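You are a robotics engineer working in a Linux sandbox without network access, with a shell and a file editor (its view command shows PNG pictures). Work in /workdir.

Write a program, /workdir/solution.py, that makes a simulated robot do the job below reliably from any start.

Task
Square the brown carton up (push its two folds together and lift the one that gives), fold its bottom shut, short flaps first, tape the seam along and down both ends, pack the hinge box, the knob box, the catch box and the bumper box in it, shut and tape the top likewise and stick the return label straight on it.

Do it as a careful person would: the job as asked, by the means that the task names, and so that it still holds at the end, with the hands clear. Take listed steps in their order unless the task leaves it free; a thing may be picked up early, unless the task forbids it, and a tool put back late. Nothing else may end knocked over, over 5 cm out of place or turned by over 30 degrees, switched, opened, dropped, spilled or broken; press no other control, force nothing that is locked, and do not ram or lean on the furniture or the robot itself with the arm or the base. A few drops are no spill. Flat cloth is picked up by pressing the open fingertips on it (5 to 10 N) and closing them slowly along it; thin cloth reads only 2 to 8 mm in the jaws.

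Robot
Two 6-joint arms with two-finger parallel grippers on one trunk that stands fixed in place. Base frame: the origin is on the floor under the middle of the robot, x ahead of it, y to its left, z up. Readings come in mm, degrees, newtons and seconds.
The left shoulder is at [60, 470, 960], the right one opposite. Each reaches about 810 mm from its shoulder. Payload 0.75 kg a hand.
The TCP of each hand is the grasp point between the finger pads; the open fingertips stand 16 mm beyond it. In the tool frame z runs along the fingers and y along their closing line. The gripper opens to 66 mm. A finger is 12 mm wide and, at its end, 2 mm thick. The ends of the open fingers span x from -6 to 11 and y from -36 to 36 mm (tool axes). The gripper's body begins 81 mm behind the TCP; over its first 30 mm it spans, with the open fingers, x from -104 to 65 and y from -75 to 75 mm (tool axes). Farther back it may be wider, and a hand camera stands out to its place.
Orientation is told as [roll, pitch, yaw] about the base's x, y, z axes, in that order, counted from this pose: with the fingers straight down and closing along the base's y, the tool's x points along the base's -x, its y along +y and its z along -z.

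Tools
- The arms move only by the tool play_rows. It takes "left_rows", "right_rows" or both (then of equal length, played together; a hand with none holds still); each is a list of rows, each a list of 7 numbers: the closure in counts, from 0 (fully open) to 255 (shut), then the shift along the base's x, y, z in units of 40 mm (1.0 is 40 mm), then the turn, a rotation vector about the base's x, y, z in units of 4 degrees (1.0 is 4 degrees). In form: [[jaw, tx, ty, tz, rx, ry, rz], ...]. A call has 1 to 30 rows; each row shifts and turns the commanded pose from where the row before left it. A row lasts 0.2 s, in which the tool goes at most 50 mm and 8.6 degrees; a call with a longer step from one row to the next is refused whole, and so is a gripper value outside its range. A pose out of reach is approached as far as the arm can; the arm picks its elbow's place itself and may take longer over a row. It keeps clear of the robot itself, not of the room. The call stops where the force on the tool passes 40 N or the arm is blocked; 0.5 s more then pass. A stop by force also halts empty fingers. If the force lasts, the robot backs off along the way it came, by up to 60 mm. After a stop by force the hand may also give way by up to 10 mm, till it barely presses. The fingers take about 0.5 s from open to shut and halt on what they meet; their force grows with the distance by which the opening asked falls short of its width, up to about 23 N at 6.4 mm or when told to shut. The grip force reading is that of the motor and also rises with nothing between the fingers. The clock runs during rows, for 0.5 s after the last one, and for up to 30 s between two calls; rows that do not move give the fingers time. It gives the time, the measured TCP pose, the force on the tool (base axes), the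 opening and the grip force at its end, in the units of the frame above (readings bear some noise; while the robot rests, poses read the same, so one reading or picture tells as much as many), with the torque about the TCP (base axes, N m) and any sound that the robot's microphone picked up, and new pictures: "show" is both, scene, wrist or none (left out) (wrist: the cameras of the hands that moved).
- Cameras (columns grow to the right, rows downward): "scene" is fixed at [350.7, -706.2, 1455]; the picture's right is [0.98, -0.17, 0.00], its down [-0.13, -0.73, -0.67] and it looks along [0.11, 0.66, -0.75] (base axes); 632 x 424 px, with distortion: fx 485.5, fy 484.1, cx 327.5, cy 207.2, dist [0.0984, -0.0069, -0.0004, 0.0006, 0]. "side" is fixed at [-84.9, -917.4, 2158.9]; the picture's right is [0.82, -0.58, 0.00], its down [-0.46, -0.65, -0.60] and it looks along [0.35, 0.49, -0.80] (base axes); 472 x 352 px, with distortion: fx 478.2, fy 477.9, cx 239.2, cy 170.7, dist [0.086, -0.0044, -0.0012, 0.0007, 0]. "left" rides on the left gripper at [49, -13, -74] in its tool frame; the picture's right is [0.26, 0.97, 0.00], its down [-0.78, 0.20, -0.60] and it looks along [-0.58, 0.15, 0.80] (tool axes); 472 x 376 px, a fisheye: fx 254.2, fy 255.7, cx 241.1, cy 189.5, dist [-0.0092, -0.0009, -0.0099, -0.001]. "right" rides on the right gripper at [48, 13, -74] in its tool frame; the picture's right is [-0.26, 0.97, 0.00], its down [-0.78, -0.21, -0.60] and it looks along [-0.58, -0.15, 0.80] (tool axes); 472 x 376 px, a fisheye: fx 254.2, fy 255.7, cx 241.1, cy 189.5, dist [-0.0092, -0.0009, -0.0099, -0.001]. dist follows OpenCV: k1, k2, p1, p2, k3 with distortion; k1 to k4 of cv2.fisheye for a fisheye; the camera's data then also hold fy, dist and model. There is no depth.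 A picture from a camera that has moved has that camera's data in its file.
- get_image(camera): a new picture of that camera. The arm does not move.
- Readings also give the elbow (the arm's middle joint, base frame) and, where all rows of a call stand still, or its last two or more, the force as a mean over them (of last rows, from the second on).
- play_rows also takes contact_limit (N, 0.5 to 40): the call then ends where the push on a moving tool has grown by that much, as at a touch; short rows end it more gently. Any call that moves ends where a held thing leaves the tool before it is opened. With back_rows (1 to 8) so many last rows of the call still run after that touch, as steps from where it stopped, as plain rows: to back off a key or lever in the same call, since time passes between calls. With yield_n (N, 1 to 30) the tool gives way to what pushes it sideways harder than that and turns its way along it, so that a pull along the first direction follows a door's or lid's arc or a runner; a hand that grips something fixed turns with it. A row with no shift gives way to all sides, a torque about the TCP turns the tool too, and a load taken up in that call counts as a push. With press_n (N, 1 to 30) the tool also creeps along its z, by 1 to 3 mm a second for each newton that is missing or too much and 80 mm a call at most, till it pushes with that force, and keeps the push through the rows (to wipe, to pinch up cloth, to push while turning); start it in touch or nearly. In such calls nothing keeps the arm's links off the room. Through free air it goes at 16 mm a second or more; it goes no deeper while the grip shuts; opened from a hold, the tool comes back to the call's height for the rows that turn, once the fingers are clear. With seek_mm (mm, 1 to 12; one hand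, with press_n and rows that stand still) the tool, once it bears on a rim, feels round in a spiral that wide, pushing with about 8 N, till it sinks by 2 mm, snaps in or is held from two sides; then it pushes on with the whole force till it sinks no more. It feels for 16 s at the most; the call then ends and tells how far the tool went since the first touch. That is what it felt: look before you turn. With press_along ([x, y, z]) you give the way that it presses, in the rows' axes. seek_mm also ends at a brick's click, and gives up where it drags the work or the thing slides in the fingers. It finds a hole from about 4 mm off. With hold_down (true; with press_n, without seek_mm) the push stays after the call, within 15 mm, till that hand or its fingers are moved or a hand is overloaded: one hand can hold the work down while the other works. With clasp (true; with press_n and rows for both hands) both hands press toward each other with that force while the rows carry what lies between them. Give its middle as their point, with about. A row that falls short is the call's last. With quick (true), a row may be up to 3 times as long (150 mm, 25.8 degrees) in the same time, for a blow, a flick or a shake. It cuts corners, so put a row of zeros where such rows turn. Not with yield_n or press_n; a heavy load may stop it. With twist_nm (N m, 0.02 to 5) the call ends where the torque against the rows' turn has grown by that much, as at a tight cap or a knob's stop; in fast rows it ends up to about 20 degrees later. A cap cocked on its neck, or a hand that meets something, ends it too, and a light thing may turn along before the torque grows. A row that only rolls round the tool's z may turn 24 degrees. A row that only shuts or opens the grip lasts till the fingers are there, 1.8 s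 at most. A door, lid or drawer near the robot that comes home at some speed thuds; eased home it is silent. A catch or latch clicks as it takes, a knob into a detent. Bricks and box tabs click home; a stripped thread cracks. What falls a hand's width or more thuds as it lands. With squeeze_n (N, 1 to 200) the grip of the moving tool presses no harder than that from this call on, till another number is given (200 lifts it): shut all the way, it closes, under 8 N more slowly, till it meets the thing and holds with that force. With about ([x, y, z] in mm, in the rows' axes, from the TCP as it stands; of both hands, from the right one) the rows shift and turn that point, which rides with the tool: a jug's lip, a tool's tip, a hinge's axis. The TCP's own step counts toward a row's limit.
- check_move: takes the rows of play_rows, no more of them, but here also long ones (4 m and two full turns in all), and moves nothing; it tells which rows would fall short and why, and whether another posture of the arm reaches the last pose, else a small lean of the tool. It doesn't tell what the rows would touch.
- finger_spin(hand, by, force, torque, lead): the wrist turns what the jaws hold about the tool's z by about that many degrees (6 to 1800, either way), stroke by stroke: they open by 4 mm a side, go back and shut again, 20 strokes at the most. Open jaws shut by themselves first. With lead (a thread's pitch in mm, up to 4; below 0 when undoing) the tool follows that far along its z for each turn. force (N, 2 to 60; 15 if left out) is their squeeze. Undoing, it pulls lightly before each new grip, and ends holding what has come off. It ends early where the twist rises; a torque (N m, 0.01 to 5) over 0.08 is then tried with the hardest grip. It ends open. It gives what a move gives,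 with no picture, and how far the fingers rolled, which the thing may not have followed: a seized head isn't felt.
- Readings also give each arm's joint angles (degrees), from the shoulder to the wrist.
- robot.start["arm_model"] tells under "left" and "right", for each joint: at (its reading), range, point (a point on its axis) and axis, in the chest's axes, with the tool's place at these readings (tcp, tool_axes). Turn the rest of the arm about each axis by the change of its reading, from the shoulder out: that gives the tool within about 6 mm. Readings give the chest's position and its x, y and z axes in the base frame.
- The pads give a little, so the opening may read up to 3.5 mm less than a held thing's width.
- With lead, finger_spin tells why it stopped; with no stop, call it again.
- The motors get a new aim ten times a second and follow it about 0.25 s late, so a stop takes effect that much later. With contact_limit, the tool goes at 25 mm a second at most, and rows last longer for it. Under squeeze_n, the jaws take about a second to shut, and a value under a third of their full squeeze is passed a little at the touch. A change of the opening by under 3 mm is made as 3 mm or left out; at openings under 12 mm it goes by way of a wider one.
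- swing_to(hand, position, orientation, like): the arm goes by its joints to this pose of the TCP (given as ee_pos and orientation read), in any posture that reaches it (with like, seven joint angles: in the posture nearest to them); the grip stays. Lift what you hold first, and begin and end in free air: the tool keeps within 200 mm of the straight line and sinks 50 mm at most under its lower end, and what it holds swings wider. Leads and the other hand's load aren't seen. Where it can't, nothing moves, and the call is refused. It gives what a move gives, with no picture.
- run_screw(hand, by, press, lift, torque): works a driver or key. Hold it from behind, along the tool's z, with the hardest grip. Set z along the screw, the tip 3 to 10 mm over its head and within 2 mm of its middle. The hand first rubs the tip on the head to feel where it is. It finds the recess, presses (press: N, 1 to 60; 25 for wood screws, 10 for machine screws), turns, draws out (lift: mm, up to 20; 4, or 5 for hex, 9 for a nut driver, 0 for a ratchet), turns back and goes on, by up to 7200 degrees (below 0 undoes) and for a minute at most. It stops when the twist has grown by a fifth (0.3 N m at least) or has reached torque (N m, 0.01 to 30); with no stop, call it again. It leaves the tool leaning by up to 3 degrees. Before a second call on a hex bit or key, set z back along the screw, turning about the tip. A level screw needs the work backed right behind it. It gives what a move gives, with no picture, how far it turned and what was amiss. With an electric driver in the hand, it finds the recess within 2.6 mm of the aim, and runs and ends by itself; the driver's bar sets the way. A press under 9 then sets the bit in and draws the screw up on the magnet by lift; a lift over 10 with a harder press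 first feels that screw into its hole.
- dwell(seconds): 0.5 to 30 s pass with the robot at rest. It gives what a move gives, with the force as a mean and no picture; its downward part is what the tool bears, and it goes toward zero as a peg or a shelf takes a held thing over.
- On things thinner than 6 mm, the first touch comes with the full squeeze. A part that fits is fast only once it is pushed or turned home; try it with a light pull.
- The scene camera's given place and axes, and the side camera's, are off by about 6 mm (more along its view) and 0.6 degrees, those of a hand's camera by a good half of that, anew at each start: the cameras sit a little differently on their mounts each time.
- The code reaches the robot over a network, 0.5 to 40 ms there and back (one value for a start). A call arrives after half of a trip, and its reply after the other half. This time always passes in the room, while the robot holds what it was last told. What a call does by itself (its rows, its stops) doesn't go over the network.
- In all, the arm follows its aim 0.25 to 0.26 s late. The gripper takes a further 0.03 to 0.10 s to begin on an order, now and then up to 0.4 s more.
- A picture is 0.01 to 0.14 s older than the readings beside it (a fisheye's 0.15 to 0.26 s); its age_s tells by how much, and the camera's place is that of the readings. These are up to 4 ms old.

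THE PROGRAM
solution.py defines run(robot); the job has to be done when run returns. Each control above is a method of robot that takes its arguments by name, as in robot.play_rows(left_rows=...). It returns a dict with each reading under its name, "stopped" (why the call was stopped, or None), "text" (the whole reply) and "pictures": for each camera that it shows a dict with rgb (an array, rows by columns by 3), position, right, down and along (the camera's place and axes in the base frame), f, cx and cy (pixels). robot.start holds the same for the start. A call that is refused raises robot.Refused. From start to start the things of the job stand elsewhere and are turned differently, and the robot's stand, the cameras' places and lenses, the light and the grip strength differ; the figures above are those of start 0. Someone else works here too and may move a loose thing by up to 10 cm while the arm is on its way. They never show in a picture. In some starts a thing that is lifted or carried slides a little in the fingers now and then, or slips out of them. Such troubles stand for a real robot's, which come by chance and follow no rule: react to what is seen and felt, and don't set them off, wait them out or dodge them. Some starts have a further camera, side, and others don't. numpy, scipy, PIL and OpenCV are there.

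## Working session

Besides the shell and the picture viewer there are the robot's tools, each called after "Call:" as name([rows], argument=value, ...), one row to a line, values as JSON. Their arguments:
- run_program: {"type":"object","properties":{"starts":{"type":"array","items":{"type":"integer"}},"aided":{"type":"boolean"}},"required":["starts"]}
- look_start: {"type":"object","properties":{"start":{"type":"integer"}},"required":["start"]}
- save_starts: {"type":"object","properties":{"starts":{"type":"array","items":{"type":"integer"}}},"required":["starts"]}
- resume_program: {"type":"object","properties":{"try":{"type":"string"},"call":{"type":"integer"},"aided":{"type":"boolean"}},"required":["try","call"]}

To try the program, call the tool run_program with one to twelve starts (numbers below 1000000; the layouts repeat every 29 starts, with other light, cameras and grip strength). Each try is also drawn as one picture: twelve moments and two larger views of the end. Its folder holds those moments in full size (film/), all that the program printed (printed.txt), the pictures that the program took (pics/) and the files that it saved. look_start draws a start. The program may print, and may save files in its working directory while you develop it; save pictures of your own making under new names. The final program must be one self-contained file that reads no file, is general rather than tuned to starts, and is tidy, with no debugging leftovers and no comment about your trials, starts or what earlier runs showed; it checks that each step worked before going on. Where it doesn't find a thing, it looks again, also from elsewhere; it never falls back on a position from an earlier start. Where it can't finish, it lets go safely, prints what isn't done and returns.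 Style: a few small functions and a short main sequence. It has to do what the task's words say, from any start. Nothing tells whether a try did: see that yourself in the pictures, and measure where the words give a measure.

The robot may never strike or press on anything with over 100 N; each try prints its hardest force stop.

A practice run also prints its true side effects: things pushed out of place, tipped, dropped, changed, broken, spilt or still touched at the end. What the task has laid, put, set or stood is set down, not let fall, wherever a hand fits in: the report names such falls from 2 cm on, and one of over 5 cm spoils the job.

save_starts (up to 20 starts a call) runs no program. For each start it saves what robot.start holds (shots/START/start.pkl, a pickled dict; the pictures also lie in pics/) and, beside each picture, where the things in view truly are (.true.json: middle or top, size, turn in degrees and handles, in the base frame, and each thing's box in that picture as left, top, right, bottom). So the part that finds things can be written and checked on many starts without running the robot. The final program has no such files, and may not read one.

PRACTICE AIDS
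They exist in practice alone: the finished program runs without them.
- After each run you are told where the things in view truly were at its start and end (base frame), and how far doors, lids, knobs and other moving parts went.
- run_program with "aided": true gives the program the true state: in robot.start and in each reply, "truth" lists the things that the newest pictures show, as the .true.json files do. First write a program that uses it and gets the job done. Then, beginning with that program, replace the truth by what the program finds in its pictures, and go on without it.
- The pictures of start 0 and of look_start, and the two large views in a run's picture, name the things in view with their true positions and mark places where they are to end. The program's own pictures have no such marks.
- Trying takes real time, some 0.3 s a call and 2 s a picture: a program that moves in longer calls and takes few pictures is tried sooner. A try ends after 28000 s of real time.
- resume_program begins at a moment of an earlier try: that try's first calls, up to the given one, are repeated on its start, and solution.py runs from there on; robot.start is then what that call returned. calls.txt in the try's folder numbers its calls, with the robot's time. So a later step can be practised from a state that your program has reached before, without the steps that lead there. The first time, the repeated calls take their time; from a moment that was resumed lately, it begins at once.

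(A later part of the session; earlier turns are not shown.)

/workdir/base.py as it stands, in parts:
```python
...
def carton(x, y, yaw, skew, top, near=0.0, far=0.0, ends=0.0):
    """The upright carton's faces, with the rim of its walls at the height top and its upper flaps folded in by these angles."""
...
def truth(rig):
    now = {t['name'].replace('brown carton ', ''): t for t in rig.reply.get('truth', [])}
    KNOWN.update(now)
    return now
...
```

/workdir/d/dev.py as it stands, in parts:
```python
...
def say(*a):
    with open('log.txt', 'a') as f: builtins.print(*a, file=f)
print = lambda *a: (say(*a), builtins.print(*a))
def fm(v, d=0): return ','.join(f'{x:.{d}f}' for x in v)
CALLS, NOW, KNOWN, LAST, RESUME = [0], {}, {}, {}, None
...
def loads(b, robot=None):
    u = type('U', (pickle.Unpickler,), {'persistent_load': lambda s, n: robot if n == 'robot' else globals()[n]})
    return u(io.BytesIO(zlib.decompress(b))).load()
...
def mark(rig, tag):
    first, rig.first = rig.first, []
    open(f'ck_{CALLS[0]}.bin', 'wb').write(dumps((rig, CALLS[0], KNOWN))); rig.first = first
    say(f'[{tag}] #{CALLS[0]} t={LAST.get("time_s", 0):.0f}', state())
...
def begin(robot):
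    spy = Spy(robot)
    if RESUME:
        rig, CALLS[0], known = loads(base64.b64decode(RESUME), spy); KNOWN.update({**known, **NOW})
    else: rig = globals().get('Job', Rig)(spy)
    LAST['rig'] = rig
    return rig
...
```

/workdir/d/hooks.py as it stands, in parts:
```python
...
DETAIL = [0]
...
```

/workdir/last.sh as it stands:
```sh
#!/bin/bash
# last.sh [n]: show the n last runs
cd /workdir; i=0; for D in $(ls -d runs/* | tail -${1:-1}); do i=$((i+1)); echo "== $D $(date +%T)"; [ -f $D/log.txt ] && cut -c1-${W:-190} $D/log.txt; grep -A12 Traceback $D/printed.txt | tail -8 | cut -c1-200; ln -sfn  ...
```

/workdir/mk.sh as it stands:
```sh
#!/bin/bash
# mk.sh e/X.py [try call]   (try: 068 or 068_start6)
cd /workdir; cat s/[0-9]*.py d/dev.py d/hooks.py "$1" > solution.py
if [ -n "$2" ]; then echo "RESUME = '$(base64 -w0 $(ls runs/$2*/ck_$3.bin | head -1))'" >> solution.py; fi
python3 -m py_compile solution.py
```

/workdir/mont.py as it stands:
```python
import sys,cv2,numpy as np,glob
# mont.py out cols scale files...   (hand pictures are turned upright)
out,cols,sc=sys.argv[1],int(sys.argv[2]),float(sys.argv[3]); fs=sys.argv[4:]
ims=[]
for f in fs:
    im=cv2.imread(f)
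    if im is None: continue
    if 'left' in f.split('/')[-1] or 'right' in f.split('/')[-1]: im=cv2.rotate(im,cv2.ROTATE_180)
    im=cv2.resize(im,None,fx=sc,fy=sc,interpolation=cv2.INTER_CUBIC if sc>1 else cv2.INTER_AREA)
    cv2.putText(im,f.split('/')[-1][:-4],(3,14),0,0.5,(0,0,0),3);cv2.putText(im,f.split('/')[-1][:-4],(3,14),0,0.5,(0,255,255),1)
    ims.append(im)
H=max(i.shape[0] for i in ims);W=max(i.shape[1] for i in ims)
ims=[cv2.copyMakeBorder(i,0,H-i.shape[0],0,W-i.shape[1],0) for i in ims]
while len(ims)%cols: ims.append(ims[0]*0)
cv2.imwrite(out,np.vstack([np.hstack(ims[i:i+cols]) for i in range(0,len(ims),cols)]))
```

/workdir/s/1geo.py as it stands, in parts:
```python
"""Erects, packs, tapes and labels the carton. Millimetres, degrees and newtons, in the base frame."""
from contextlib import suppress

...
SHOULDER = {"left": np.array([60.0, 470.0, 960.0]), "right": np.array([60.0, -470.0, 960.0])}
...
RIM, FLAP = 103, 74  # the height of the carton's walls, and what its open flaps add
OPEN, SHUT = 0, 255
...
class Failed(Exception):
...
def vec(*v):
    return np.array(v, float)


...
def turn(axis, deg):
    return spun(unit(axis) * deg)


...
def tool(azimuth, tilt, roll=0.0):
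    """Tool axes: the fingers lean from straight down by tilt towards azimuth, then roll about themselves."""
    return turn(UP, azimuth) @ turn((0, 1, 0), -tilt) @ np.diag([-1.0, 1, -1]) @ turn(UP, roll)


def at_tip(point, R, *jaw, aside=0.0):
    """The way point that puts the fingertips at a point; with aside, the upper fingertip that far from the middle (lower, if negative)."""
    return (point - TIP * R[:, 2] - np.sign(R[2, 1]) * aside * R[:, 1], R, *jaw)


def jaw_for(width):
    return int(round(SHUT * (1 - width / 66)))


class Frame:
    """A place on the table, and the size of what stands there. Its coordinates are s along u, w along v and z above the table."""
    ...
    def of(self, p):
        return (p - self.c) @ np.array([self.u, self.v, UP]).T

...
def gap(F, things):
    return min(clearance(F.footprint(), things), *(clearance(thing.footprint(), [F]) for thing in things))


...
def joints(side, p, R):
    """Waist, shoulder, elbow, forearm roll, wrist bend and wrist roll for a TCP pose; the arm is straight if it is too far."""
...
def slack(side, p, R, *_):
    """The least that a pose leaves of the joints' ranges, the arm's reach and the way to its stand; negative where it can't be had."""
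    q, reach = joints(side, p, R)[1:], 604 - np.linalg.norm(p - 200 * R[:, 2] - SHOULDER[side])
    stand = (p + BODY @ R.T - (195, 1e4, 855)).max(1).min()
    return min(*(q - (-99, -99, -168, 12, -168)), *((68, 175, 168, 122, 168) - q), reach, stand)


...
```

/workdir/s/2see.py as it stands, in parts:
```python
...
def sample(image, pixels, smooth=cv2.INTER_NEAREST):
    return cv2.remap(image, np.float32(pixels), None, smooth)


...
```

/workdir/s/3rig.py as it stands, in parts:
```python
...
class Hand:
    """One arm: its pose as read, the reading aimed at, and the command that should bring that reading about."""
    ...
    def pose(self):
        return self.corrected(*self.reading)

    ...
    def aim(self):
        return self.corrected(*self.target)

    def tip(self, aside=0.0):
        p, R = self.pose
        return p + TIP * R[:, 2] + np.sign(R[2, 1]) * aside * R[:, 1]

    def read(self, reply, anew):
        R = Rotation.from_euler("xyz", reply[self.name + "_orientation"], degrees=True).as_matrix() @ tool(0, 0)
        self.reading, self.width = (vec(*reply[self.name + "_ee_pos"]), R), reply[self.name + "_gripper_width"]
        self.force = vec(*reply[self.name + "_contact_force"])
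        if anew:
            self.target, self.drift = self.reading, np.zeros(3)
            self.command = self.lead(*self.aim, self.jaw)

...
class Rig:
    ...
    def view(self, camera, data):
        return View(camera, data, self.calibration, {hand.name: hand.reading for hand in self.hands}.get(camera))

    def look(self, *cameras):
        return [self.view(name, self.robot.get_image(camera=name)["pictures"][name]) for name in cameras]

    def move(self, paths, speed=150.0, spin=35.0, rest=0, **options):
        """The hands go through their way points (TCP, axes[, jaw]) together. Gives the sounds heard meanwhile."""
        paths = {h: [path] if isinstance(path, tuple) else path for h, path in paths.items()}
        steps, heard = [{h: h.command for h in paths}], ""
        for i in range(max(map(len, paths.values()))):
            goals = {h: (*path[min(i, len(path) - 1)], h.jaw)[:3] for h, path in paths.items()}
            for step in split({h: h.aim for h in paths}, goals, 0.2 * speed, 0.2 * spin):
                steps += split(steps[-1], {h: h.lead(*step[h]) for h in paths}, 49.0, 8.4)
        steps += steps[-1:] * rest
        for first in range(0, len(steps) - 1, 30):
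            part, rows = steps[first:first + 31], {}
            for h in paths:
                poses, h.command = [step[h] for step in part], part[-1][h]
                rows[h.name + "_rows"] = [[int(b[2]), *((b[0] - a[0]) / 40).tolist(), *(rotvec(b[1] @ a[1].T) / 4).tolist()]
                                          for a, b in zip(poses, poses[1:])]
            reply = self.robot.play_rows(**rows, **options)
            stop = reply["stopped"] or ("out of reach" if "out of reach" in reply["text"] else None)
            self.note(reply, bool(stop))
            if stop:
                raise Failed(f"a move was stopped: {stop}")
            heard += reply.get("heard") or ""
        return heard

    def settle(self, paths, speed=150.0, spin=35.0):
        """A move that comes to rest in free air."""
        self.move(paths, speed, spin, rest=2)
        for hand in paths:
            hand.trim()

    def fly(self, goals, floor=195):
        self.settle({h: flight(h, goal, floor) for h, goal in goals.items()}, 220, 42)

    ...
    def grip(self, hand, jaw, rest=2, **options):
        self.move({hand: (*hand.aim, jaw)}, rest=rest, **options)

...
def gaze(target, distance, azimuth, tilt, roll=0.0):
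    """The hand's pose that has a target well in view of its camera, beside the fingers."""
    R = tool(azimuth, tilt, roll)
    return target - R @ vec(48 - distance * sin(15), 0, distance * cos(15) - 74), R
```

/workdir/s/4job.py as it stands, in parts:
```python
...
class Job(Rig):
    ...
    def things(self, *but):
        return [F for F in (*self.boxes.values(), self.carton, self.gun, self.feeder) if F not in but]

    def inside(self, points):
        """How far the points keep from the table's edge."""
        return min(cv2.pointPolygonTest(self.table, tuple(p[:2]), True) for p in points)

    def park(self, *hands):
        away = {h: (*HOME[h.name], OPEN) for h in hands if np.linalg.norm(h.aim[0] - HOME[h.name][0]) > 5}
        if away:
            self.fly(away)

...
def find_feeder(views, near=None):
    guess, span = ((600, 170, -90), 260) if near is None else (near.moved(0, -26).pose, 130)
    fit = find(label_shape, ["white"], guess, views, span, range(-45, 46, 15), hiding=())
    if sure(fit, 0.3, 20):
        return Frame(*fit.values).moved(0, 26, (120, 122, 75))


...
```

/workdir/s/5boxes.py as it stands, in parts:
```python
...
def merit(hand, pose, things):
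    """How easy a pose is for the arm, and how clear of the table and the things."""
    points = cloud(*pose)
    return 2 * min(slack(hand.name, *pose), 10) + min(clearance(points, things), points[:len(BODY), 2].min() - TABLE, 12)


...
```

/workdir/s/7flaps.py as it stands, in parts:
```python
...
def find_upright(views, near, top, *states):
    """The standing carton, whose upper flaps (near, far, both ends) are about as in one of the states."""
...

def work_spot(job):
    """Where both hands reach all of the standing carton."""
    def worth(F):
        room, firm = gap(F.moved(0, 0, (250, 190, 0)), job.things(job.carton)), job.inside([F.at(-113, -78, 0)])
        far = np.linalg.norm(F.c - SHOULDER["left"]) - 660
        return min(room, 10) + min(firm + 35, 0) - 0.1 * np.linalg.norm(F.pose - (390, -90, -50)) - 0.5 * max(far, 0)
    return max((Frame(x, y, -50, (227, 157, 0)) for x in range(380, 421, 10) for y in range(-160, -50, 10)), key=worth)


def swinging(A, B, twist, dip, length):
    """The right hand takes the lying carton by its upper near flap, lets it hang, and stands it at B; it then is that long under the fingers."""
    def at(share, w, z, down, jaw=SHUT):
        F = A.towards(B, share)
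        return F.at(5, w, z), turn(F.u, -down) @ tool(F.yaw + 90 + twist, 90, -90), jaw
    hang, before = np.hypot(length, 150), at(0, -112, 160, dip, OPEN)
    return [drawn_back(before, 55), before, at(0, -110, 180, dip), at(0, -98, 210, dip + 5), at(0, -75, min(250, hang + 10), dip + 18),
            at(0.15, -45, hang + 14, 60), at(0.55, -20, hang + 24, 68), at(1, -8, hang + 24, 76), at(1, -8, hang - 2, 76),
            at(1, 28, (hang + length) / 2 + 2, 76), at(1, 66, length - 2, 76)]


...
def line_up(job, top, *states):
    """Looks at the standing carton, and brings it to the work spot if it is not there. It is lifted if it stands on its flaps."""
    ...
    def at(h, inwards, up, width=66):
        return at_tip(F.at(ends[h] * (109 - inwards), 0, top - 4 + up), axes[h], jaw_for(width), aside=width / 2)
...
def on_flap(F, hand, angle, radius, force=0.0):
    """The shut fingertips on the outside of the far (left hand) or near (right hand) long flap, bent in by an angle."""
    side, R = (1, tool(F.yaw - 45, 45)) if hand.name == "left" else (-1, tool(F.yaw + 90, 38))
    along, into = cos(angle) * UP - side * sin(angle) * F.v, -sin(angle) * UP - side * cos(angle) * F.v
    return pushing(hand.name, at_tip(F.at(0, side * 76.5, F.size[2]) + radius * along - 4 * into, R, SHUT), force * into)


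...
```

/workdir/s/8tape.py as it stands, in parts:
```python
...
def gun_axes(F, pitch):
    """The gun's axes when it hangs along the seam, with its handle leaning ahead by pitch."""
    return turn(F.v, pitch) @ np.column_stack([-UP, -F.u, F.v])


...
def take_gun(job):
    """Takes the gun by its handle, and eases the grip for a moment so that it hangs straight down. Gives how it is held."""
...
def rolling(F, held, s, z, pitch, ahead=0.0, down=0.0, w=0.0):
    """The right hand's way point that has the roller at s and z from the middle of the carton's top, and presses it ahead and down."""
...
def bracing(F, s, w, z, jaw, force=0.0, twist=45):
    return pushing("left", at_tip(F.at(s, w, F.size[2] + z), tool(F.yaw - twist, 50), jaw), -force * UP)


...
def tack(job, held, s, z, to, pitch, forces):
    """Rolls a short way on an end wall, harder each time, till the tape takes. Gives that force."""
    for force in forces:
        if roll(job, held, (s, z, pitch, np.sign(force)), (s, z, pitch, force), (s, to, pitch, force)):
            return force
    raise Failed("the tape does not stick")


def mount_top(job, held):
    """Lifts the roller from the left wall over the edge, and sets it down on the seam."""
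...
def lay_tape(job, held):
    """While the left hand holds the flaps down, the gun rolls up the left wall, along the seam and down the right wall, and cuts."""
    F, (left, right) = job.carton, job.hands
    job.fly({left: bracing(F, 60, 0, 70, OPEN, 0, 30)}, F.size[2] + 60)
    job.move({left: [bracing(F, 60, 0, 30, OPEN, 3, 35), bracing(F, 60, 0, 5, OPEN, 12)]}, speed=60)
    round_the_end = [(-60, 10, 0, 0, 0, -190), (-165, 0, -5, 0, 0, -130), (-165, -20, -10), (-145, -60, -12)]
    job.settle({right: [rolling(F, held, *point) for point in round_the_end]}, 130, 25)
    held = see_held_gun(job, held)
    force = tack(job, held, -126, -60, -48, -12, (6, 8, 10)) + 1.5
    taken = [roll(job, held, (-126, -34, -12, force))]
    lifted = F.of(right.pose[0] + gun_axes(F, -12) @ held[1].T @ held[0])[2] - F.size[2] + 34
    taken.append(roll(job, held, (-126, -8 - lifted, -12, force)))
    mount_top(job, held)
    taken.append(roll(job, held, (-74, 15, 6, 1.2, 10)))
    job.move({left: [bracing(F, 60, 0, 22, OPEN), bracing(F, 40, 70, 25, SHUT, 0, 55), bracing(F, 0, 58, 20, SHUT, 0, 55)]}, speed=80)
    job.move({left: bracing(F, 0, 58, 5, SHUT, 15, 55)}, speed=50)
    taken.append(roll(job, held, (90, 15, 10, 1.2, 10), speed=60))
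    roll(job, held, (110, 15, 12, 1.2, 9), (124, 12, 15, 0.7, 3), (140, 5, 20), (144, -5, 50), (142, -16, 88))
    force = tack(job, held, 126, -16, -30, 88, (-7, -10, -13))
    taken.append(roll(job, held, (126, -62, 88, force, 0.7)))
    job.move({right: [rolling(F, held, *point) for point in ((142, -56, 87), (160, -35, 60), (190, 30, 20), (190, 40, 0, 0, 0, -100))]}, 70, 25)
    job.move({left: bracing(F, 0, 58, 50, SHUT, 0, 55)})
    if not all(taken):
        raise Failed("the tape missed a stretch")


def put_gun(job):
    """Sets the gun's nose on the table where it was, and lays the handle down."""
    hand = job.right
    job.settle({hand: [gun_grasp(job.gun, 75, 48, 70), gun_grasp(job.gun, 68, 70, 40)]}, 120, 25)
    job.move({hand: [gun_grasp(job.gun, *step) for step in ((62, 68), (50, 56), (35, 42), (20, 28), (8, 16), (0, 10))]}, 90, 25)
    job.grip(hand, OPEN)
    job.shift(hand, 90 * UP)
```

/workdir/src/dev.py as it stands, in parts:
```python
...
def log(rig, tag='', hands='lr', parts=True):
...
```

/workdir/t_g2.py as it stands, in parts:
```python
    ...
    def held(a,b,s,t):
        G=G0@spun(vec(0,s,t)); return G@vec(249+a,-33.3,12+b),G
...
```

```bash
cd /workdir; cat > t_r5.py <<'E'
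from t_p1 import *
L,R=Hand('left',None),Hand('right',None)
def poses(F):
    top=F.size[2]; RR=tool(F.yaw+90,48); G=RR.T@gun_axes(F,0); held=(G@(247,-33.3,10),G); P={}
    P['brace']='left',[bracing(F, 60, 0, 70, OPEN, 0, 30),bracing(F, 60, 0, 30, OPEN, 3, 35), bracing(F, 60, 0, 5, OPEN, 12)]
    P['brace2']='left',[bracing(F, 40, 70, 25, SHUT, 0, 55),bracing(F, 0, 58, 5, SHUT, 15, 55)]
    P['far']='left',[on_flap(F,L,*p) for p in ((-70,66),(-20,66),(45,58,6.5),(91,48,8),(25,95))]
    P['near']='right',[on_flap(F,R,*p) for p in ((-20,66),(45,58,6.5),(91,48,8),(25,95))]
    P['start']='right',[rolling(F,held,*p) for p in ((-165,177-top,-5,0,0,-130),(-165,157-top,-10),(-126,-60,-12,6),(-126,-8,-12,7.5),(-124,14,-5),(-106,21,2),(-102,15,5,.7,9))]
    P['end']='right',[rolling(F,held,*p) for p in ((140,5,20),(144,-5,50),(142,-16,88),(126,-62,88,-7))]
    if top<150: P['bend']='left',[at_tip(F.at(0, w, RIM + up), turn(F.u, -lean) @ tool(F.yaw, 38), SHUT) for w, up, lean in ((55,100,10),(55,62,10),(112,44,18),(135,0,25),(95,110,20))]
    return {k:int(min(slack(s,*w) for w in ws)) for k,(s,ws) in P.items()}
for x in (380,400,420):
    for y in (-60,-80,-100,-120):
        a,b=(poses(Frame(x,y,-50,(227,157,t))) for t in (177,103)); print(x,y,' '.join(f"{k}:{a.get(k,'')}/{b[k]}" for k in b))
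E
python3 t_r5.py
```

```text
380 -60 brace:18/13 brace2:17/13 far:29/24 near:12/2 start:7/7 end:10/0 bend:/17
380 -80 brace:14/9 brace2:11/9 far:26/21 near:11/0 start:24/24 end:9/0 bend:/19
380 -100 brace:8/4 brace2:-1/4 far:23/19 near:9/-1 start:41/32 end:9/-1 bend:/21
380 -120 brace:-5/-3 brace2:-14/-5 far:19/16 near:8/-3 start:44/31 end:8/-2 bend:/21
400 -60 brace:14/9 brace2:8/8 far:25/20 near:12/1 start:6/6 end:6/-4 bend:/19
400 -80 brace:9/5 brace2:-3/3 far:22/17 near:11/0 start:23/23 end:5/-5 bend:/21
400 -100 brace:-2/-1 brace2:-16/-6 far:18/14 near:9/-2 start:40/32 end:5/-6 bend:/21
400 -120 brace:-17/-9 brace2:-29/-19 far:7/11 near:8/-4 start:44/30 end:3/-7 bend:/18
420 -60 brace:9/5 brace2:-7/0 far:20/16 near:12/1 start:4/4 end:1/-9 bend:/21
420 -80 brace:-1/0 brace2:-19/-9 far:16/13 near:11/0 start:21/21 end:0/-10 bend:/20
420 -100 brace:-15/-9 brace2:-31/-21 far:6/9 near:9/-2 start:37/31 end:0/-12 bend:/18
420 -120 brace:-30/-22 brace2:-44/-34 far:-5/4 near:8/-4 start:43/30 end:-1/-14 bend:/15
```

```bash
cd /workdir; grep -rh -o ".\{0,160\}out of reach.\{0,200\}" runs/*/log.txt runs/*/printed.txt | grep -v Failed | sort -u | head -6; grep -h REACH runs/*/log.txt | head -5; cat >> t_r5.py <<'E'
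F=Frame(400,-80,-50,(227,157,103)); RR=tool(F.yaw+90,48); G=RR.T@gun_axes(F,0); held=(G@(247,-33.3,10),G)
for p in ((140,5,20),(144,-5,50),(142,-16,88),(126,-30,88,-7),(126,-62,88,-7),(126,-62,80,-7),(126,-62,75,-7)):
    w=rolling(F,held,*p); print(p,w[0],joints('right',*w[:2]),np.linalg.norm(w[0]-200*w[1][:,2]-SHOULDER['right']).round())
for p in ((-20,66),(45,58,6.5),(91,48,8),(25,95)):
    w=on_flap(F,R,*p); print(p,w[0],joints('right',*w[:2]),slack('right',*w).round())
E
python3 t_r5.py | tail -11
```

```text
  #112 left hand out of reach, approached as far as the arm can row 2 (row 2: the arm can't take that pose from this posture; short by 3.0 mm and 2.0 degrees)
  #112 left hand out of reach, approached as far as the arm can row 3 (row 3: the arm can't take that pose from this posture; short by 4.0 mm and 0.0 degrees)
  #14 left hand out of reach, approached as far as the arm can row 4 (row 4: joint 4, 6 at its end (1 is at the shoulder); short by 15.0 mm and 7.0 degrees)
  #14 left hand out of reach, approached as far as the arm can row 4 (row 4: joint 4, 6 at its end (1 is at the shoulder); short by 19.0 mm and 3.0 degrees)
  #157 right hand out of reach, approached as far as the arm can row 15 (row 15: the arm is stretched; short by 5.0 mm and 1.0 degrees)
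  #17 right hand out of reach, approached as far as the arm can row 4 (row 4: joint 5 at its end (1 is at the shoulder); short by 4.0 mm and 5.0 degrees)
  REACH ['run:17'] [64.7, 67.7, 0.0, 17.6, 3.4, 56.3, -2.4] [2.9, 18.5, 0.0, 111.9, 1.1, 40.9, -1.9]
  REACH ['drag:6', 'bring_round:13'] [54.4, 69.5, 0.0, 39.3, 2.7, 25.5, -2.1] [9.9, 21.0, 0.0, 126.3, 0.7, 31.1, -1.4]
(140, 5, 20) [ 516.7 -232.9 1099.1] [ 15.5   5.3  90.8  44.5  49.5 -33.2] 466.0
(144, -5, 50) [ 593.4 -323.6 1030.8] [ -3.7  29.1  77.   70.   73.5 -40. ] 509.0
(142, -16, 88) [ 643.3 -383.8  877.6] [-11.4  68.4  49.7  89.5  93.3 -26.9] 572.0
(126, -30, 88, -7) [ 623.3 -344.8  859.9] [ -7.7  68.   55.   89.8  93.6 -29.2] 562.0
(126, -62, 88, -7) [ 623.2 -344.8  827.4] [ -7.7  73.   51.3  89.7  93.6 -30.4] 569.0
(126, -62, 80, -7) [ 617.5 -338.3  862.1] [ -7.1  63.9  59.9  86.5  90.5 -34.2] 552.0
(126, -62, 75, -7) [ 612.4 -332.4  883.1] [ -6.5  58.5  64.7  84.8  88.2 -36.1] 541.0
(-20, 66) [ 313.7 -152.4  916.3] [ 56.2  -1.4 130.1 -35.   17.5  46.7] 5.0
(45, 58, 6.5) [ 364.6 -112.6  896.1] [ 53.   11.1 117.8 -30.1  16.3  39.6] 4.0
(91, 48, 8) [ 367.  -111.1  846.7] [ 52.9  18.2 118.3 -45.7  11.5  55.7] -0.0
(25, 95) [ 361.8 -112.   943.4] [ 53.3   5.6 114.8 -20.7  23.7  29.6] 12.0
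```

```bash
cd /workdir; python3 - <<'E'
import json
seen=set()
for l in open('/workdir/runs/092_start16/truth.jsonl'):
    for t in json.loads(l)['truth'] or []:
        if ('label' in t['name'] or 'goal' in t['name']) and t['name'] not in seen: seen.add(t['name']); print(t)
s=open('/workdir/s/3rig.py').read()
s=s.replace('''            stop = reply["stopped"] or ("out of reach" if "out of reach" in reply["text"] else None)
''','''            short = re.findall(r"short by ([\\d.]+) mm and ([\\d.]+) degrees", reply["text"])
            stop = reply["stopped"] or ("out of reach" if any(float(mm) > 12 or float(deg) > 6 for mm, deg in short) else None)
''')
open('/workdir/s/3rig.py','w').write(s)
s=open('/workdir/s/1geo.py').read()
s=s.replace("from contextlib","import re\nfrom contextlib")
open('/workdir/s/1geo.py','w').write(s)
s=open('/workdir/s/7flaps.py').read()
a=s.index('def work_spot'); b=s.index('def swinging')
s=s[:a]+'''def work_spot(job):
    """Where both hands reach all of the standing carton."""
    def worth(F):
        room, firm = gap(F, job.things(job.carton)), job.inside([F.at(-113, -78, 0)])
        return min(room, 20) + min(firm + 45, 0) - 0.2 * np.linalg.norm(F.pose - (380, -75, -50))
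    return max((Frame(x, y, -50, (227, 157, 0)) for x in range(380, 411, 5) for y in range(-110, -60, 5)), key=worth)


'''+s[b:]
open('/workdir/s/7flaps.py','w').write(s)
s=open('/workdir/s/8tape.py').read()
s=s.replace("(142, -16, 88)","(142, -16, 83)").replace("-16, -30, 88,","-16, -30, 83,").replace("(126, -62, 88,","(126, -62, 83,").replace("(142, -56, 87)","(142, -56, 82)")
s=s.replace("round_the_end = [(-60, 10, 0, 0, 0, -190), (-165, 0, -5, 0, 0, -130), (-165, -20, -10), (-145, -60, -12)]","high = RIM + FLAP - F.size[2]\n    round_the_end = [(-60, high + 10, 0, 0, 0, -190), (-165, high, -5, 0, 0, -130), (-160, high - 20, -10), (-145, -20, -12), (-145, -58, -12)]")
open('/workdir/s/8tape.py','w').write(s)
E
cat > s/8xlabel.py <<'E'


# ---------------------------------------------------------------- the label

LABEL_TILT, BITE = 60, 14


def take_label(job):
    """The left hand pinches the end of the label that stands out from the feeder, and peels it off. Gives the roll of the fingers."""
    hand = job.left

    def at(roll, w, z, jaw):
        return at_tip(job.feeder.at(0, w - 83, 75 + z), tool(job.feeder.yaw + 90, LABEL_TILT, roll), jaw)
    roll = max((90, -90), key=lambda roll: merit(hand, at(roll, 0, 0, OPEN), [job.carton]))
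    job.fly({hand: at(roll, -70, 130, OPEN)}, 130)
    job.feeder = find_feeder(job.look("left", *job.fixed), job.feeder)
    job.settle({hand: [at(roll, -35, 30, jaw_for(28)), at(roll, -22, 2, jaw_for(28))]}, 90)
    label_tell(job, 'before', job.feeder)
    job.move({hand: at(roll, BITE, -1, jaw_for(28))}, speed=40, rest=1)
    label_tell(job, 'in', job.feeder)
    job.grip(hand, SHUT)
    label_tell(job, 'shut', job.feeder)
    job.move({hand: [at(roll, BITE - 5, 20, SHUT), at(roll, BITE - 20, 50, SHUT)]}, speed=40)
    label_tell(job, 'up', job.feeder)
    job.settle({hand: at(roll, -30, 140, SHUT)}, 80)
    label_tell(job, 'off', job.feeder)
    return roll
E
cat >> d/hooks.py <<'E'
def label_tell(job, tag, F, cams=('left', 'right')):
    if not DETAIL[0]: return
    job.look(*cams[:1]); t = NOW.get('return label')
    if cams[1:]: job.look(*cams[1:]); t = NOW.get('return label') or t
    h = job.left
    say(f'   {tag} #{CALLS[0]} tip', fm(F.of(h.tip())), 'e', fm(F.of(h.pose[0]) - F.of(h.aim[0])), 'w%.1f' % h.width, 'F', fm(F.of(h.force + F.c)),
        t and ('label', fm(F.of(vec(*t['centre']))), 'y%.0f t%s' % (t['yaw'] - F.yaw, t.get('tilt')), t.get('size'), t.get('foot_top_z')))
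E
cat > e/b8.py <<'E'
def run(robot):
    job = begin(robot); DETAIL[0] = 1; left, right = job.hands
    job.spot = work_spot(job); line_up(job, 103, (53, 53, 90))
    job.park(job.left); held = take_gun(job); lay_tape(job, held); put_gun(job)
    job.spot = Frame(400, -190, -50, (227, 157, 103)); line_up(job, 103, (90, 90, 90))
    job.fly({right: (*gaze(job.feeder.at(0, -90, 90), 260, 60, 62), OPEN)}, 140)
    roll = take_label(job); say(roll); mark(job, 'label')
E
./mk.sh e/b8.py 090_start16 429
```

```text
{'name': 'return label', 'centre': [530.0, 22.0, 815.0], 'size': [76.0, 114.0, 0.0], 'yaw': -102.0, 'tilt': 0, 'foot_top_z': [814.0, 816.0]}
{'name': 'label feeder', 'centre': [556.0, 17.0, 777.0], 'size': [120.0, 118.0, 75.0], 'yaw': -102.0, 'tilt': 0, 'foot_top_z': [740.0, 815.0]}
```

Call:
resume_program(try="090_start16", call=429, aided=true)

```text
start 16: the program crashed; ended at 930 s after 48 calls; force stops 0; side effects: return gun is still touched; picture: runs/093_start16/film.png
truly, at the start (base frame, mm): brown carton middle [363.0, -314.0, 742.0], turned -68.0 degrees; hinge box middle [572.0, -130.0, 755.0], turned 54.0 degrees; brown carton inside top [322.0, -331.0, 818.0], turned -68.0 degrees; knob box middle [420.0, -51.0, 760.0], turned 133.0 degrees; catch box middle [406.0, 128.0, 754.0], turned -17.0 degrees; bumper box middle [292.0, -99.0, 752.0], turned 52.0 degrees; return label middle [530.0, 22.0, 815.0], turned -102.0 degrees; brown carton left wall middle [350.0, -282.0, 748.0], turned to 2.0 degrees (shut 90.0, open 0.0); brown carton left bottom flap middle [271.0, -314.0, 748.0], turned to 0.0 degrees (shut 90.0, open 0.0); brown carton front bottom flap middle [281.0, -348.0, 742.0], turned to 0.0 degrees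 (shut 90.0, open 0.0); brown carton back wall middle [420.0, -453.0, 751.0], turned to 178.0 degrees (shut 90.0, open 0.0); brown carton left top flap middle [428.0, -249.0, 748.0], turned to 0.0 degrees (shut 90.0, open 0.0); brown carton front top flap middle [445.0, -280.0, 742.0], turned to 0.0 degrees (shut 90.0, open 0.0); brown carton back bottom flap middle [338.0, -487.0, 751.0], turned to 0.0 degrees (shut 90.0, open 0.0); brown carton back top flap middle [503.0, -419.0, 751.0], turned to 0.0 degrees (shut 90.0, open 0.0); brown carton right wall middle [434.0, -486.0, 744.0], turned to 2.0 degrees (shut 90.0, open 0.0)
truly, at the end (base frame, mm): brown carton middle [419.0, -29.0, 792.0], turned -50.0 degrees; knob box middle [390.0, -86.0, 766.0], turned -138.0 degrees; catch box middle [440.0, -124.0, 761.0], turned -131.0 degrees; return label middle [530.0, 22.0, 815.0], turned -102.0 degrees; brown carton front top flap middle [390.0, -54.0, 843.0], turned to 90.3 degrees (shut 90.0, open 0.0); brown carton left top flap middle [316.0, -24.0, 839.0], turned to 90.0 degrees (shut 90.0, open 0.0); brown carton back top flap middle [335.0, -109.0, 843.0], turned to 90.1 degrees (shut 90.0, open 0.0); brown carton right top flap middle [409.0, -138.0, 839.0], turned to 90.0 degrees (shut 90.0, open 0.0); blue tape gun middle [383.0, -252.0, 1024.0], turned -57.0 degrees; brown carton left wall middle [290.0, 4.0, 792.0], turned to 87.6 degrees (shut 90.0, open 0.0); brown carton right wall middle [435.0, -166.0, 792.0], turned to 87.6 degrees (shut 90.0, open 0.0); brown carton back wall middle [306.0, -133.0, 792.0], turned to 92.4 degrees (shut 90.0, open 0.0); brown carton right bottom flap middle [409.0, -138.0, 745.0], turned to 89.7 degrees (shut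 90.0, open 0.0); label feeder middle [556.0, 17.0, 777.0], turned -102.0 degrees
truly, parts that move: brown carton left wall turns from 90 (shut) to 0 (open) degrees: 2 at the start, 2 to 87.6 on the way, 87.6 at the end; brown carton left bottom flap turns from 90 (shut) to 0 (open) degrees: 0 at the start, 0 to 0 on the way, 0 at the end; brown carton front bottom flap turns from 90 (shut) to 0 (open) degrees: 0 at the start, 0 to 90 on the way, 90 at the end; brown carton back wall turns from 90 (shut) to 0 (open) degrees: 178 at the start, 92.4 to 178 on the way, 92.4 at the end; brown carton left top flap turns from 90 (shut) to 0 (open) degrees: 0 at the start, 0 to 146.8 on the way, 90 at the end; brown carton front top flap turns from 90 (shut) to 0 (open) degrees: 0 at the start, -49.9 to 90.3 on the way, 90.3 at the end; brown carton back bottom flap turns from 90 (shut) to 0 (open) degrees: 0 at the start, 0 to 90.1 on the way, 90 at the end; brown carton back top flap turns from 90 (shut) to 0 (open) degrees: 0 at the start, -1.2 to 90.3 on the way, 90.1 at the end
Traceback (most recent call last):
  File "solution.py", line 1486, in run
    job.park(job.left); held = take_gun(job); lay_tape(job, held); put_gun(job)
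                                              ~~~~~~~~^^^^^^^^^^^
  File "solution.py", line 1364, in w
    try: return f(rig, *a, **k)
                ~^^^^^^^^^^^^^^
  File "solution.py", line 1258, in lay_tape
    raise Failed("the tape missed a stretch")
<run_path>.Failed: the tape missed a stretch
```

```bash
cd /workdir; W=190 ./last.sh | sed 's/ [Kflr][bt]f=9.//g'; python3 mont.py v/a.png 4 0.68 $(ls P/*.png | tail -12)
```

```text
== runs/093_start16 01:08:45
  #434_1 upright  368,-77,-48 err 5,4,1 0.96/280 2,103,54,55,90
[line_up] #434 t=846  Ktf=53 ftf=53 ltf=89 lw=88 rtf=89 carton:419,-29,792 y-50 t90
  #437_2 gun  427,-706,5 err 10,2,1 0.97/90 
   held -1.8,2.5,2.3,0.3 0.94/108 181,-32,166
[take_gun] #444 t=870  Ktf=53 ftf=53 ltf=89 lw=88 rtf=89 carton:419,-29,792 y-50 t90
   held 0.5,-1.1,-0.8,-0.2 0.92/105 180,-33,168
  #450 roll:2 {'heard': 'rip, snap, rip'}
   -126,-48,-12,6 rip, snap, rip #451 roller -125,2,-41 pitch -9 side -1 yaw 0 in hand 186,1,165 F -4,0,-8 w24.0  lw=88 -5,-4,-1
   -126,-34,-12,8 rip #453 roller -125,-3,-29 pitch -9 side -2 yaw -1 in hand 189,12,161 F -6,1,-7 w25.2  lw=88 -5,-4,-1
   -126,-15,-12,8  #455 roller -124,-6,-12 pitch -9 side -3 yaw -1 in hand 192,15,157 F -6,1,-8 w25.7  lw=88 -5,-4,-1
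   -124,14,-5,0  #457 roller -116,-1,17 pitch -5 side -1 yaw 1 in hand 186,-32,165 F -7,8,-3 w21.8  lw=88 -5,-4,-1
   -106,21,2  #459 roller -110,-2,21 pitch 4 side -1 yaw 1 in hand 187,-30,165 F -4,6,-2 w21.8  lw=88 -5,-4,-1
   -102,15,5,1,9 rip #461 roller -102,-10,14 pitch 6 side -2 yaw -0 in hand 188,-32,163 F -4,7,4 w21.8  lw=88 -5,-4,-1
   on top -101,-6,17
   -74,15,6,1,10 rip #463 roller -72,-10,14 pitch 7 side -2 yaw -1 in hand 188,-31,163 F -4,5,6 w21.8  lw=88 -5,-4,-1
   90,15,10,1,10 rip, rip, rip #467 roller 95,-4,13 pitch 9 side -1 yaw 4 in hand 189,-30,165 F -2,-4,3 w21.8  lw=88 -5,-4,-1
   142,-16,83  #470 roller 135,5,-5 pitch 83 side 0 yaw 1 in hand 190,-33,165 F -7,-4,-1 w21.8  lw=88 -5,-4,-1
   126,-30,83,-7 rip #472 roller 126,2,-15 pitch 83 side -1 yaw 1 in hand 187,-45,164 F 2,-4,-0 w22.3  lw=88 -5,-4,-1
  #473 roll:2 {'heard': 'rip, snap, rip'}
   126,-62,83,-7,1 rip, snap, rip #474 roller 126,-3,-55 pitch 82 side 0 yaw 2 in hand 189,-48,161 F 3,-4,-1 w22.3  lw=88 -5,-4,-1
  #475 lay_tape:21 {'heard': 'snap'}
  FAILED lay_tape the tape missed a stretch
[lay_tape] #477 t=930  lw=88 carton:419,-29,792 y-50 t90
  File "solution.py", line 1486, in run
    job.park(job.left); held = take_gun(job); lay_tape(job, held); put_gun(job)
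                                              ~~~~~~~~^^^^^^^^^^^
  File "solution.py", line 1364, in w
    try: return f(rig, *a, **k)
                ~^^^^^^^^^^^^^^
  File "solution.py", line 1258, in lay_tape
    raise Failed("the tape missed a stretch")
```

View /workdir/v/a.png

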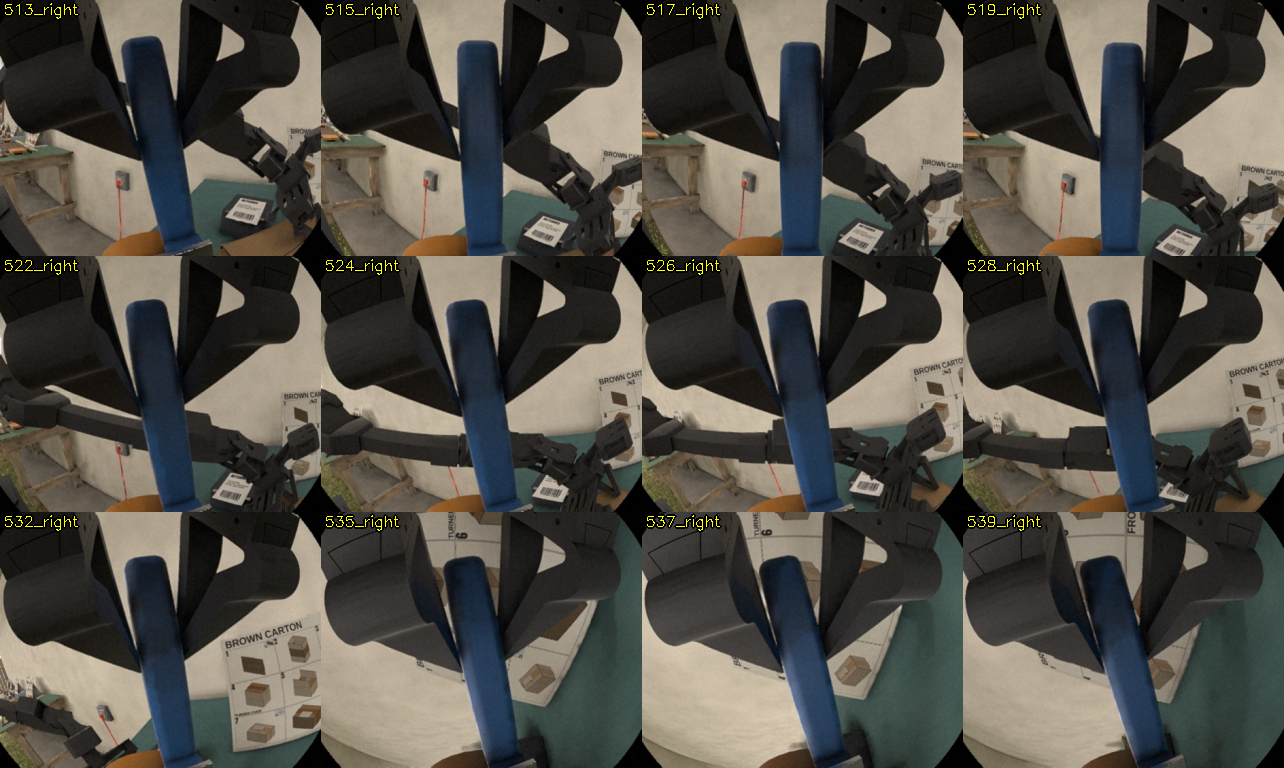

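```bash
cd /workdir; python3 - <<'E'
s=open('/workdir/s/8tape.py').read()
a=s.index("    taken = [roll("); b=s.index("def put_gun")
s=s[:a]+'''    roll(job, held, (-126, -34, -12, force))
    lifted = F.of(right.pose[0] + gun_axes(F, -12) @ held[1].T @ held[0])[2] - F.size[2] + 34
    roll(job, held, (-126, -8 - lifted, -12, force))
    mount_top(job, held)
    roll(job, held, (-74, 15, 6, 1.2, 10))
    job.move({left: [bracing(F, 60, 0, 22, OPEN), bracing(F, 40, 70, 25, SHUT, 0, 55), bracing(F, 0, 58, 20, SHUT, 0, 55)]}, speed=80)
    job.move({left: bracing(F, 0, 58, 5, SHUT, 15, 55)}, speed=50)
    if not roll(job, held, (90, 15, 10, 1.2, 10), speed=60):
        raise Failed("the tape does not follow the seam")
    roll(job, held, (110, 15, 12, 1.2, 9), (124, 12, 15, 0.7, 3), (140, 5, 20), (144, -5, 50), (142, -16, 83))
    force = tack(job, held, 126, -16, -30, 83, (-7, -10, -13))
    roll(job, held, (126, -60, 83, force, 0.7))
    job.move({right: [rolling(F, held, *point) for point in ((142, -54, 82), (160, -35, 60), (190, 30, 20), (190, 40, 0, 0, 0, -100))]}, 70, 25)
    job.move({left: bracing(F, 0, 58, 50, SHUT, 0, 55)})


'''+s[b:]+'''

def tape_marks(view, F, places):
    """How much more orange than the card beside it the picture is at each place (s, z), on both sides of the carton's middle line."""
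    level = np.log(cv2.GaussianBlur(view.rgb, (0, 0), 1) + 4)
    pixels = view.pixels(np.array([[F.at(s, w, F.size[2] + z) for w in (-58, -46, -5, 5, 46, 58)] for s, z in places]))
    tone = sample(level[..., 0] - level[..., 2], pixels)
    return tone[:, 2:4].min(1) - np.median(tone[:, [0, 1, 4, 5]])


def taped(job):
    """Whether tape is seen along the seam and down both ends."""
    F, ends = job.carton, dict(zip(job.hands, (-1, 1)))
    job.fly({h: (*gaze(F.at(100 * end, 0, F.size[2]), 270, -50 if end < 0 else 90, 48), OPEN) for h, end in ends.items()}, F.size[2] + 50)
    views = job.look("left", "right")
    job.carton = F = find_upright(views, F, F.size[2], (90, 90, 90)) or F
    marks = [tape_marks(view, F, places) for view, end in zip(views, (-1, 1))
             for places in ([(end * s, 0) for s in range(0, 101, 20)], [(end * 113.5, -z) for z in (12, 20, 28, 36)])]
    say('   tape', *[fm(100 * m) for m in marks], sep=' | ')
    return min(map(min, marks)) > 0.12
'''
open('/workdir/s/8tape.py','w').write(s)
E
cat > e/b8.py <<'E'
def run(robot):
    job = begin(robot); DETAIL[0] = 1; left, right = job.hands
    put_gun(job); say(taped(job), NOW.get('blue tape gun'))
    job.spot = Frame(400, -190, -50, (227, 157, 103)); line_up(job, 103, (90, 90, 90))
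    job.fly({right: (*gaze(job.feeder.at(0, -90, 90), 260, 60, 62), OPEN)}, 140); mark(job, 'ready')
    roll = take_label(job); say(roll); mark(job, 'label')
E
./mk.sh e/b8.py 093_start16 477
```

```text
(no output)
```

Call:
resume_program(try="093_start16", call=477, aided=true)

```text
start 16: the program crashed; ended at 949 s after 7 calls; force stops 0; side effects: none; picture: runs/094_start16/film.png
truly, at the start (base frame, mm): brown carton middle [363.0, -314.0, 742.0], turned -68.0 degrees; hinge box middle [572.0, -130.0, 755.0], turned 54.0 degrees; brown carton inside top [322.0, -331.0, 818.0], turned -68.0 degrees; knob box middle [420.0, -51.0, 760.0], turned 133.0 degrees; catch box middle [406.0, 128.0, 754.0], turned -17.0 degrees; bumper box middle [292.0, -99.0, 752.0], turned 52.0 degrees; return label middle [530.0, 22.0, 815.0], turned -102.0 degrees; brown carton left wall middle [350.0, -282.0, 748.0], turned to 2.0 degrees (shut 90.0, open 0.0); brown carton left bottom flap middle [271.0, -314.0, 748.0], turned to 0.0 degrees (shut 90.0, open 0.0); brown carton front bottom flap middle [281.0, -348.0, 742.0], turned to 0.0 degrees (shut 90.0, open 0.0); brown carton back wall middle [420.0, -453.0, 751.0], turned to 178.0 degrees (shut 90.0, open 0.0); brown carton left top flap middle [428.0, -249.0, 748.0], turned to 0.0 degrees (shut 90.0, open 0.0); brown carton front top flap middle [445.0, -280.0, 742.0], turned to 0.0 degrees (shut 90.0, open 0.0); brown carton back bottom flap middle [338.0, -487.0, 751.0], turned to 0.0 degrees (shut 90.0, open 0.0); brown carton back top flap middle [503.0, -419.0, 751.0], turned to 0.0 degrees (shut 90.0, open 0.0); brown carton right wall middle [434.0, -486.0, 744.0], turned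 to 2.0 degrees (shut 90.0, open 0.0)
truly, at the end (base frame, mm): brown carton middle [419.0, -29.0, 792.0], turned -50.0 degrees; knob box middle [390.0, -86.0, 766.0], turned -138.0 degrees; catch box middle [440.0, -124.0, 761.0], turned -131.0 degrees; return label middle [530.0, 22.0, 815.0], turned -102.0 degrees; brown carton right top flap middle [409.0, -138.0, 839.0], turned to 90.0 degrees (shut 90.0, open 0.0); brown carton left top flap middle [316.0, -24.0, 839.0], turned to 90.0 degrees (shut 90.0, open 0.0); brown carton left wall middle [290.0, 4.0, 792.0], turned to 87.6 degrees (shut 90.0, open 0.0); brown carton right wall middle [435.0, -166.0, 792.0], turned to 87.6 degrees (shut 90.0, open 0.0); brown carton back top flap middle [335.0, -109.0, 843.0], turned to 90.1 degrees (shut 90.0, open 0.0); brown carton back wall middle [306.0, -133.0, 792.0], turned to 92.4 degrees (shut 90.0, open 0.0); brown carton front top flap middle [390.0, -54.0, 843.0], turned to 90.3 degrees (shut 90.0, open 0.0); leaflet middle [766.0, -317.0, 873.0], turned -84.0 degrees; label feeder middle [556.0, 17.0, 777.0], turned -102.0 degrees; blue tape gun middle [435.0, -710.0, 769.0], turned 4.0 degrees
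truly, parts that move: brown carton left wall turns from 90 (shut) to 0 (open) degrees: 2 at the start, 2 to 87.6 on the way, 87.6 at the end; brown carton left bottom flap turns from 90 (shut) to 0 (open) degrees: 0 at the start, 0 to 0 on the way, 0 at the end; brown carton front bottom flap turns from 90 (shut) to 0 (open) degrees: 0 at the start, 0 to 0 on the way, 0 at the end; brown carton back wall turns from 90 (shut) to 0 (open) degrees: 178 at the start, 92.4 to 178 on the way, 92.4 at the end; brown carton left top flap turns from 90 (shut) to 0 (open) degrees: 0 at the start, 0 to 90.1 on the way, 90 at the end; brown carton front top flap turns from 90 (shut) to 0 (open) degrees: 0 at the start, 0 to 90.3 on the way, 90.3 at the end; brown carton back bottom flap turns from 90 (shut) to 0 (open) degrees: 0 at the start, 0 to 0 on the way, 0 at the end; brown carton back top flap turns from 90 (shut) to 0 (open) degrees: 0 at the start, 0 to 90.3 on the way, 90.1 at the end
Traceback (most recent call last):
  File "solution.py", line 1504, in run
    put_gun(job); say(taped(job), NOW.get('blue tape gun'))
                      ~~~~~^^^^^
  File "solution.py", line 1285, in taped
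    say('   tape', *[fm(100 * m) for m in marks], sep=' | ')
    ~~~^^^^^^^^^^^^^^^^^^^^^^^^^^^^^^^^^^^^^^^^^^^^^^^^^^^^^
TypeError: say() got an unexpected keyword argument 'sep'
```

```bash
cd /workdir; W=190 ./last.sh | sed 's/ [Kflr][bt]f=9.//g'; python3 mont.py v/a.png 4 0.68 $(ls P/*.png | grep -v side | head -2) $(ls P/*.png | tail -10)
```

```text
== runs/094_start16 01:12:11
[put_gun] #481 t=944  lw=88 carton:419,-29,792 y-50 t90
  #484_1 upright  369,-79,-48 err 7,2,1 0.83/144 1,103,89,91,90
  File "solution.py", line 1504, in run
    put_gun(job); say(taped(job), NOW.get('blue tape gun'))
                      ~~~~~^^^^^
  File "solution.py", line 1285, in taped
    say('   tape', *[fm(100 * m) for m in marks], sep=' | ')
    ~~~^^^^^^^^^^^^^^^^^^^^^^^^^^^^^^^^^^^^^^^^^^^^^^^^^^^^^
TypeError: say() got an unexpected keyword argument 'sep'
```

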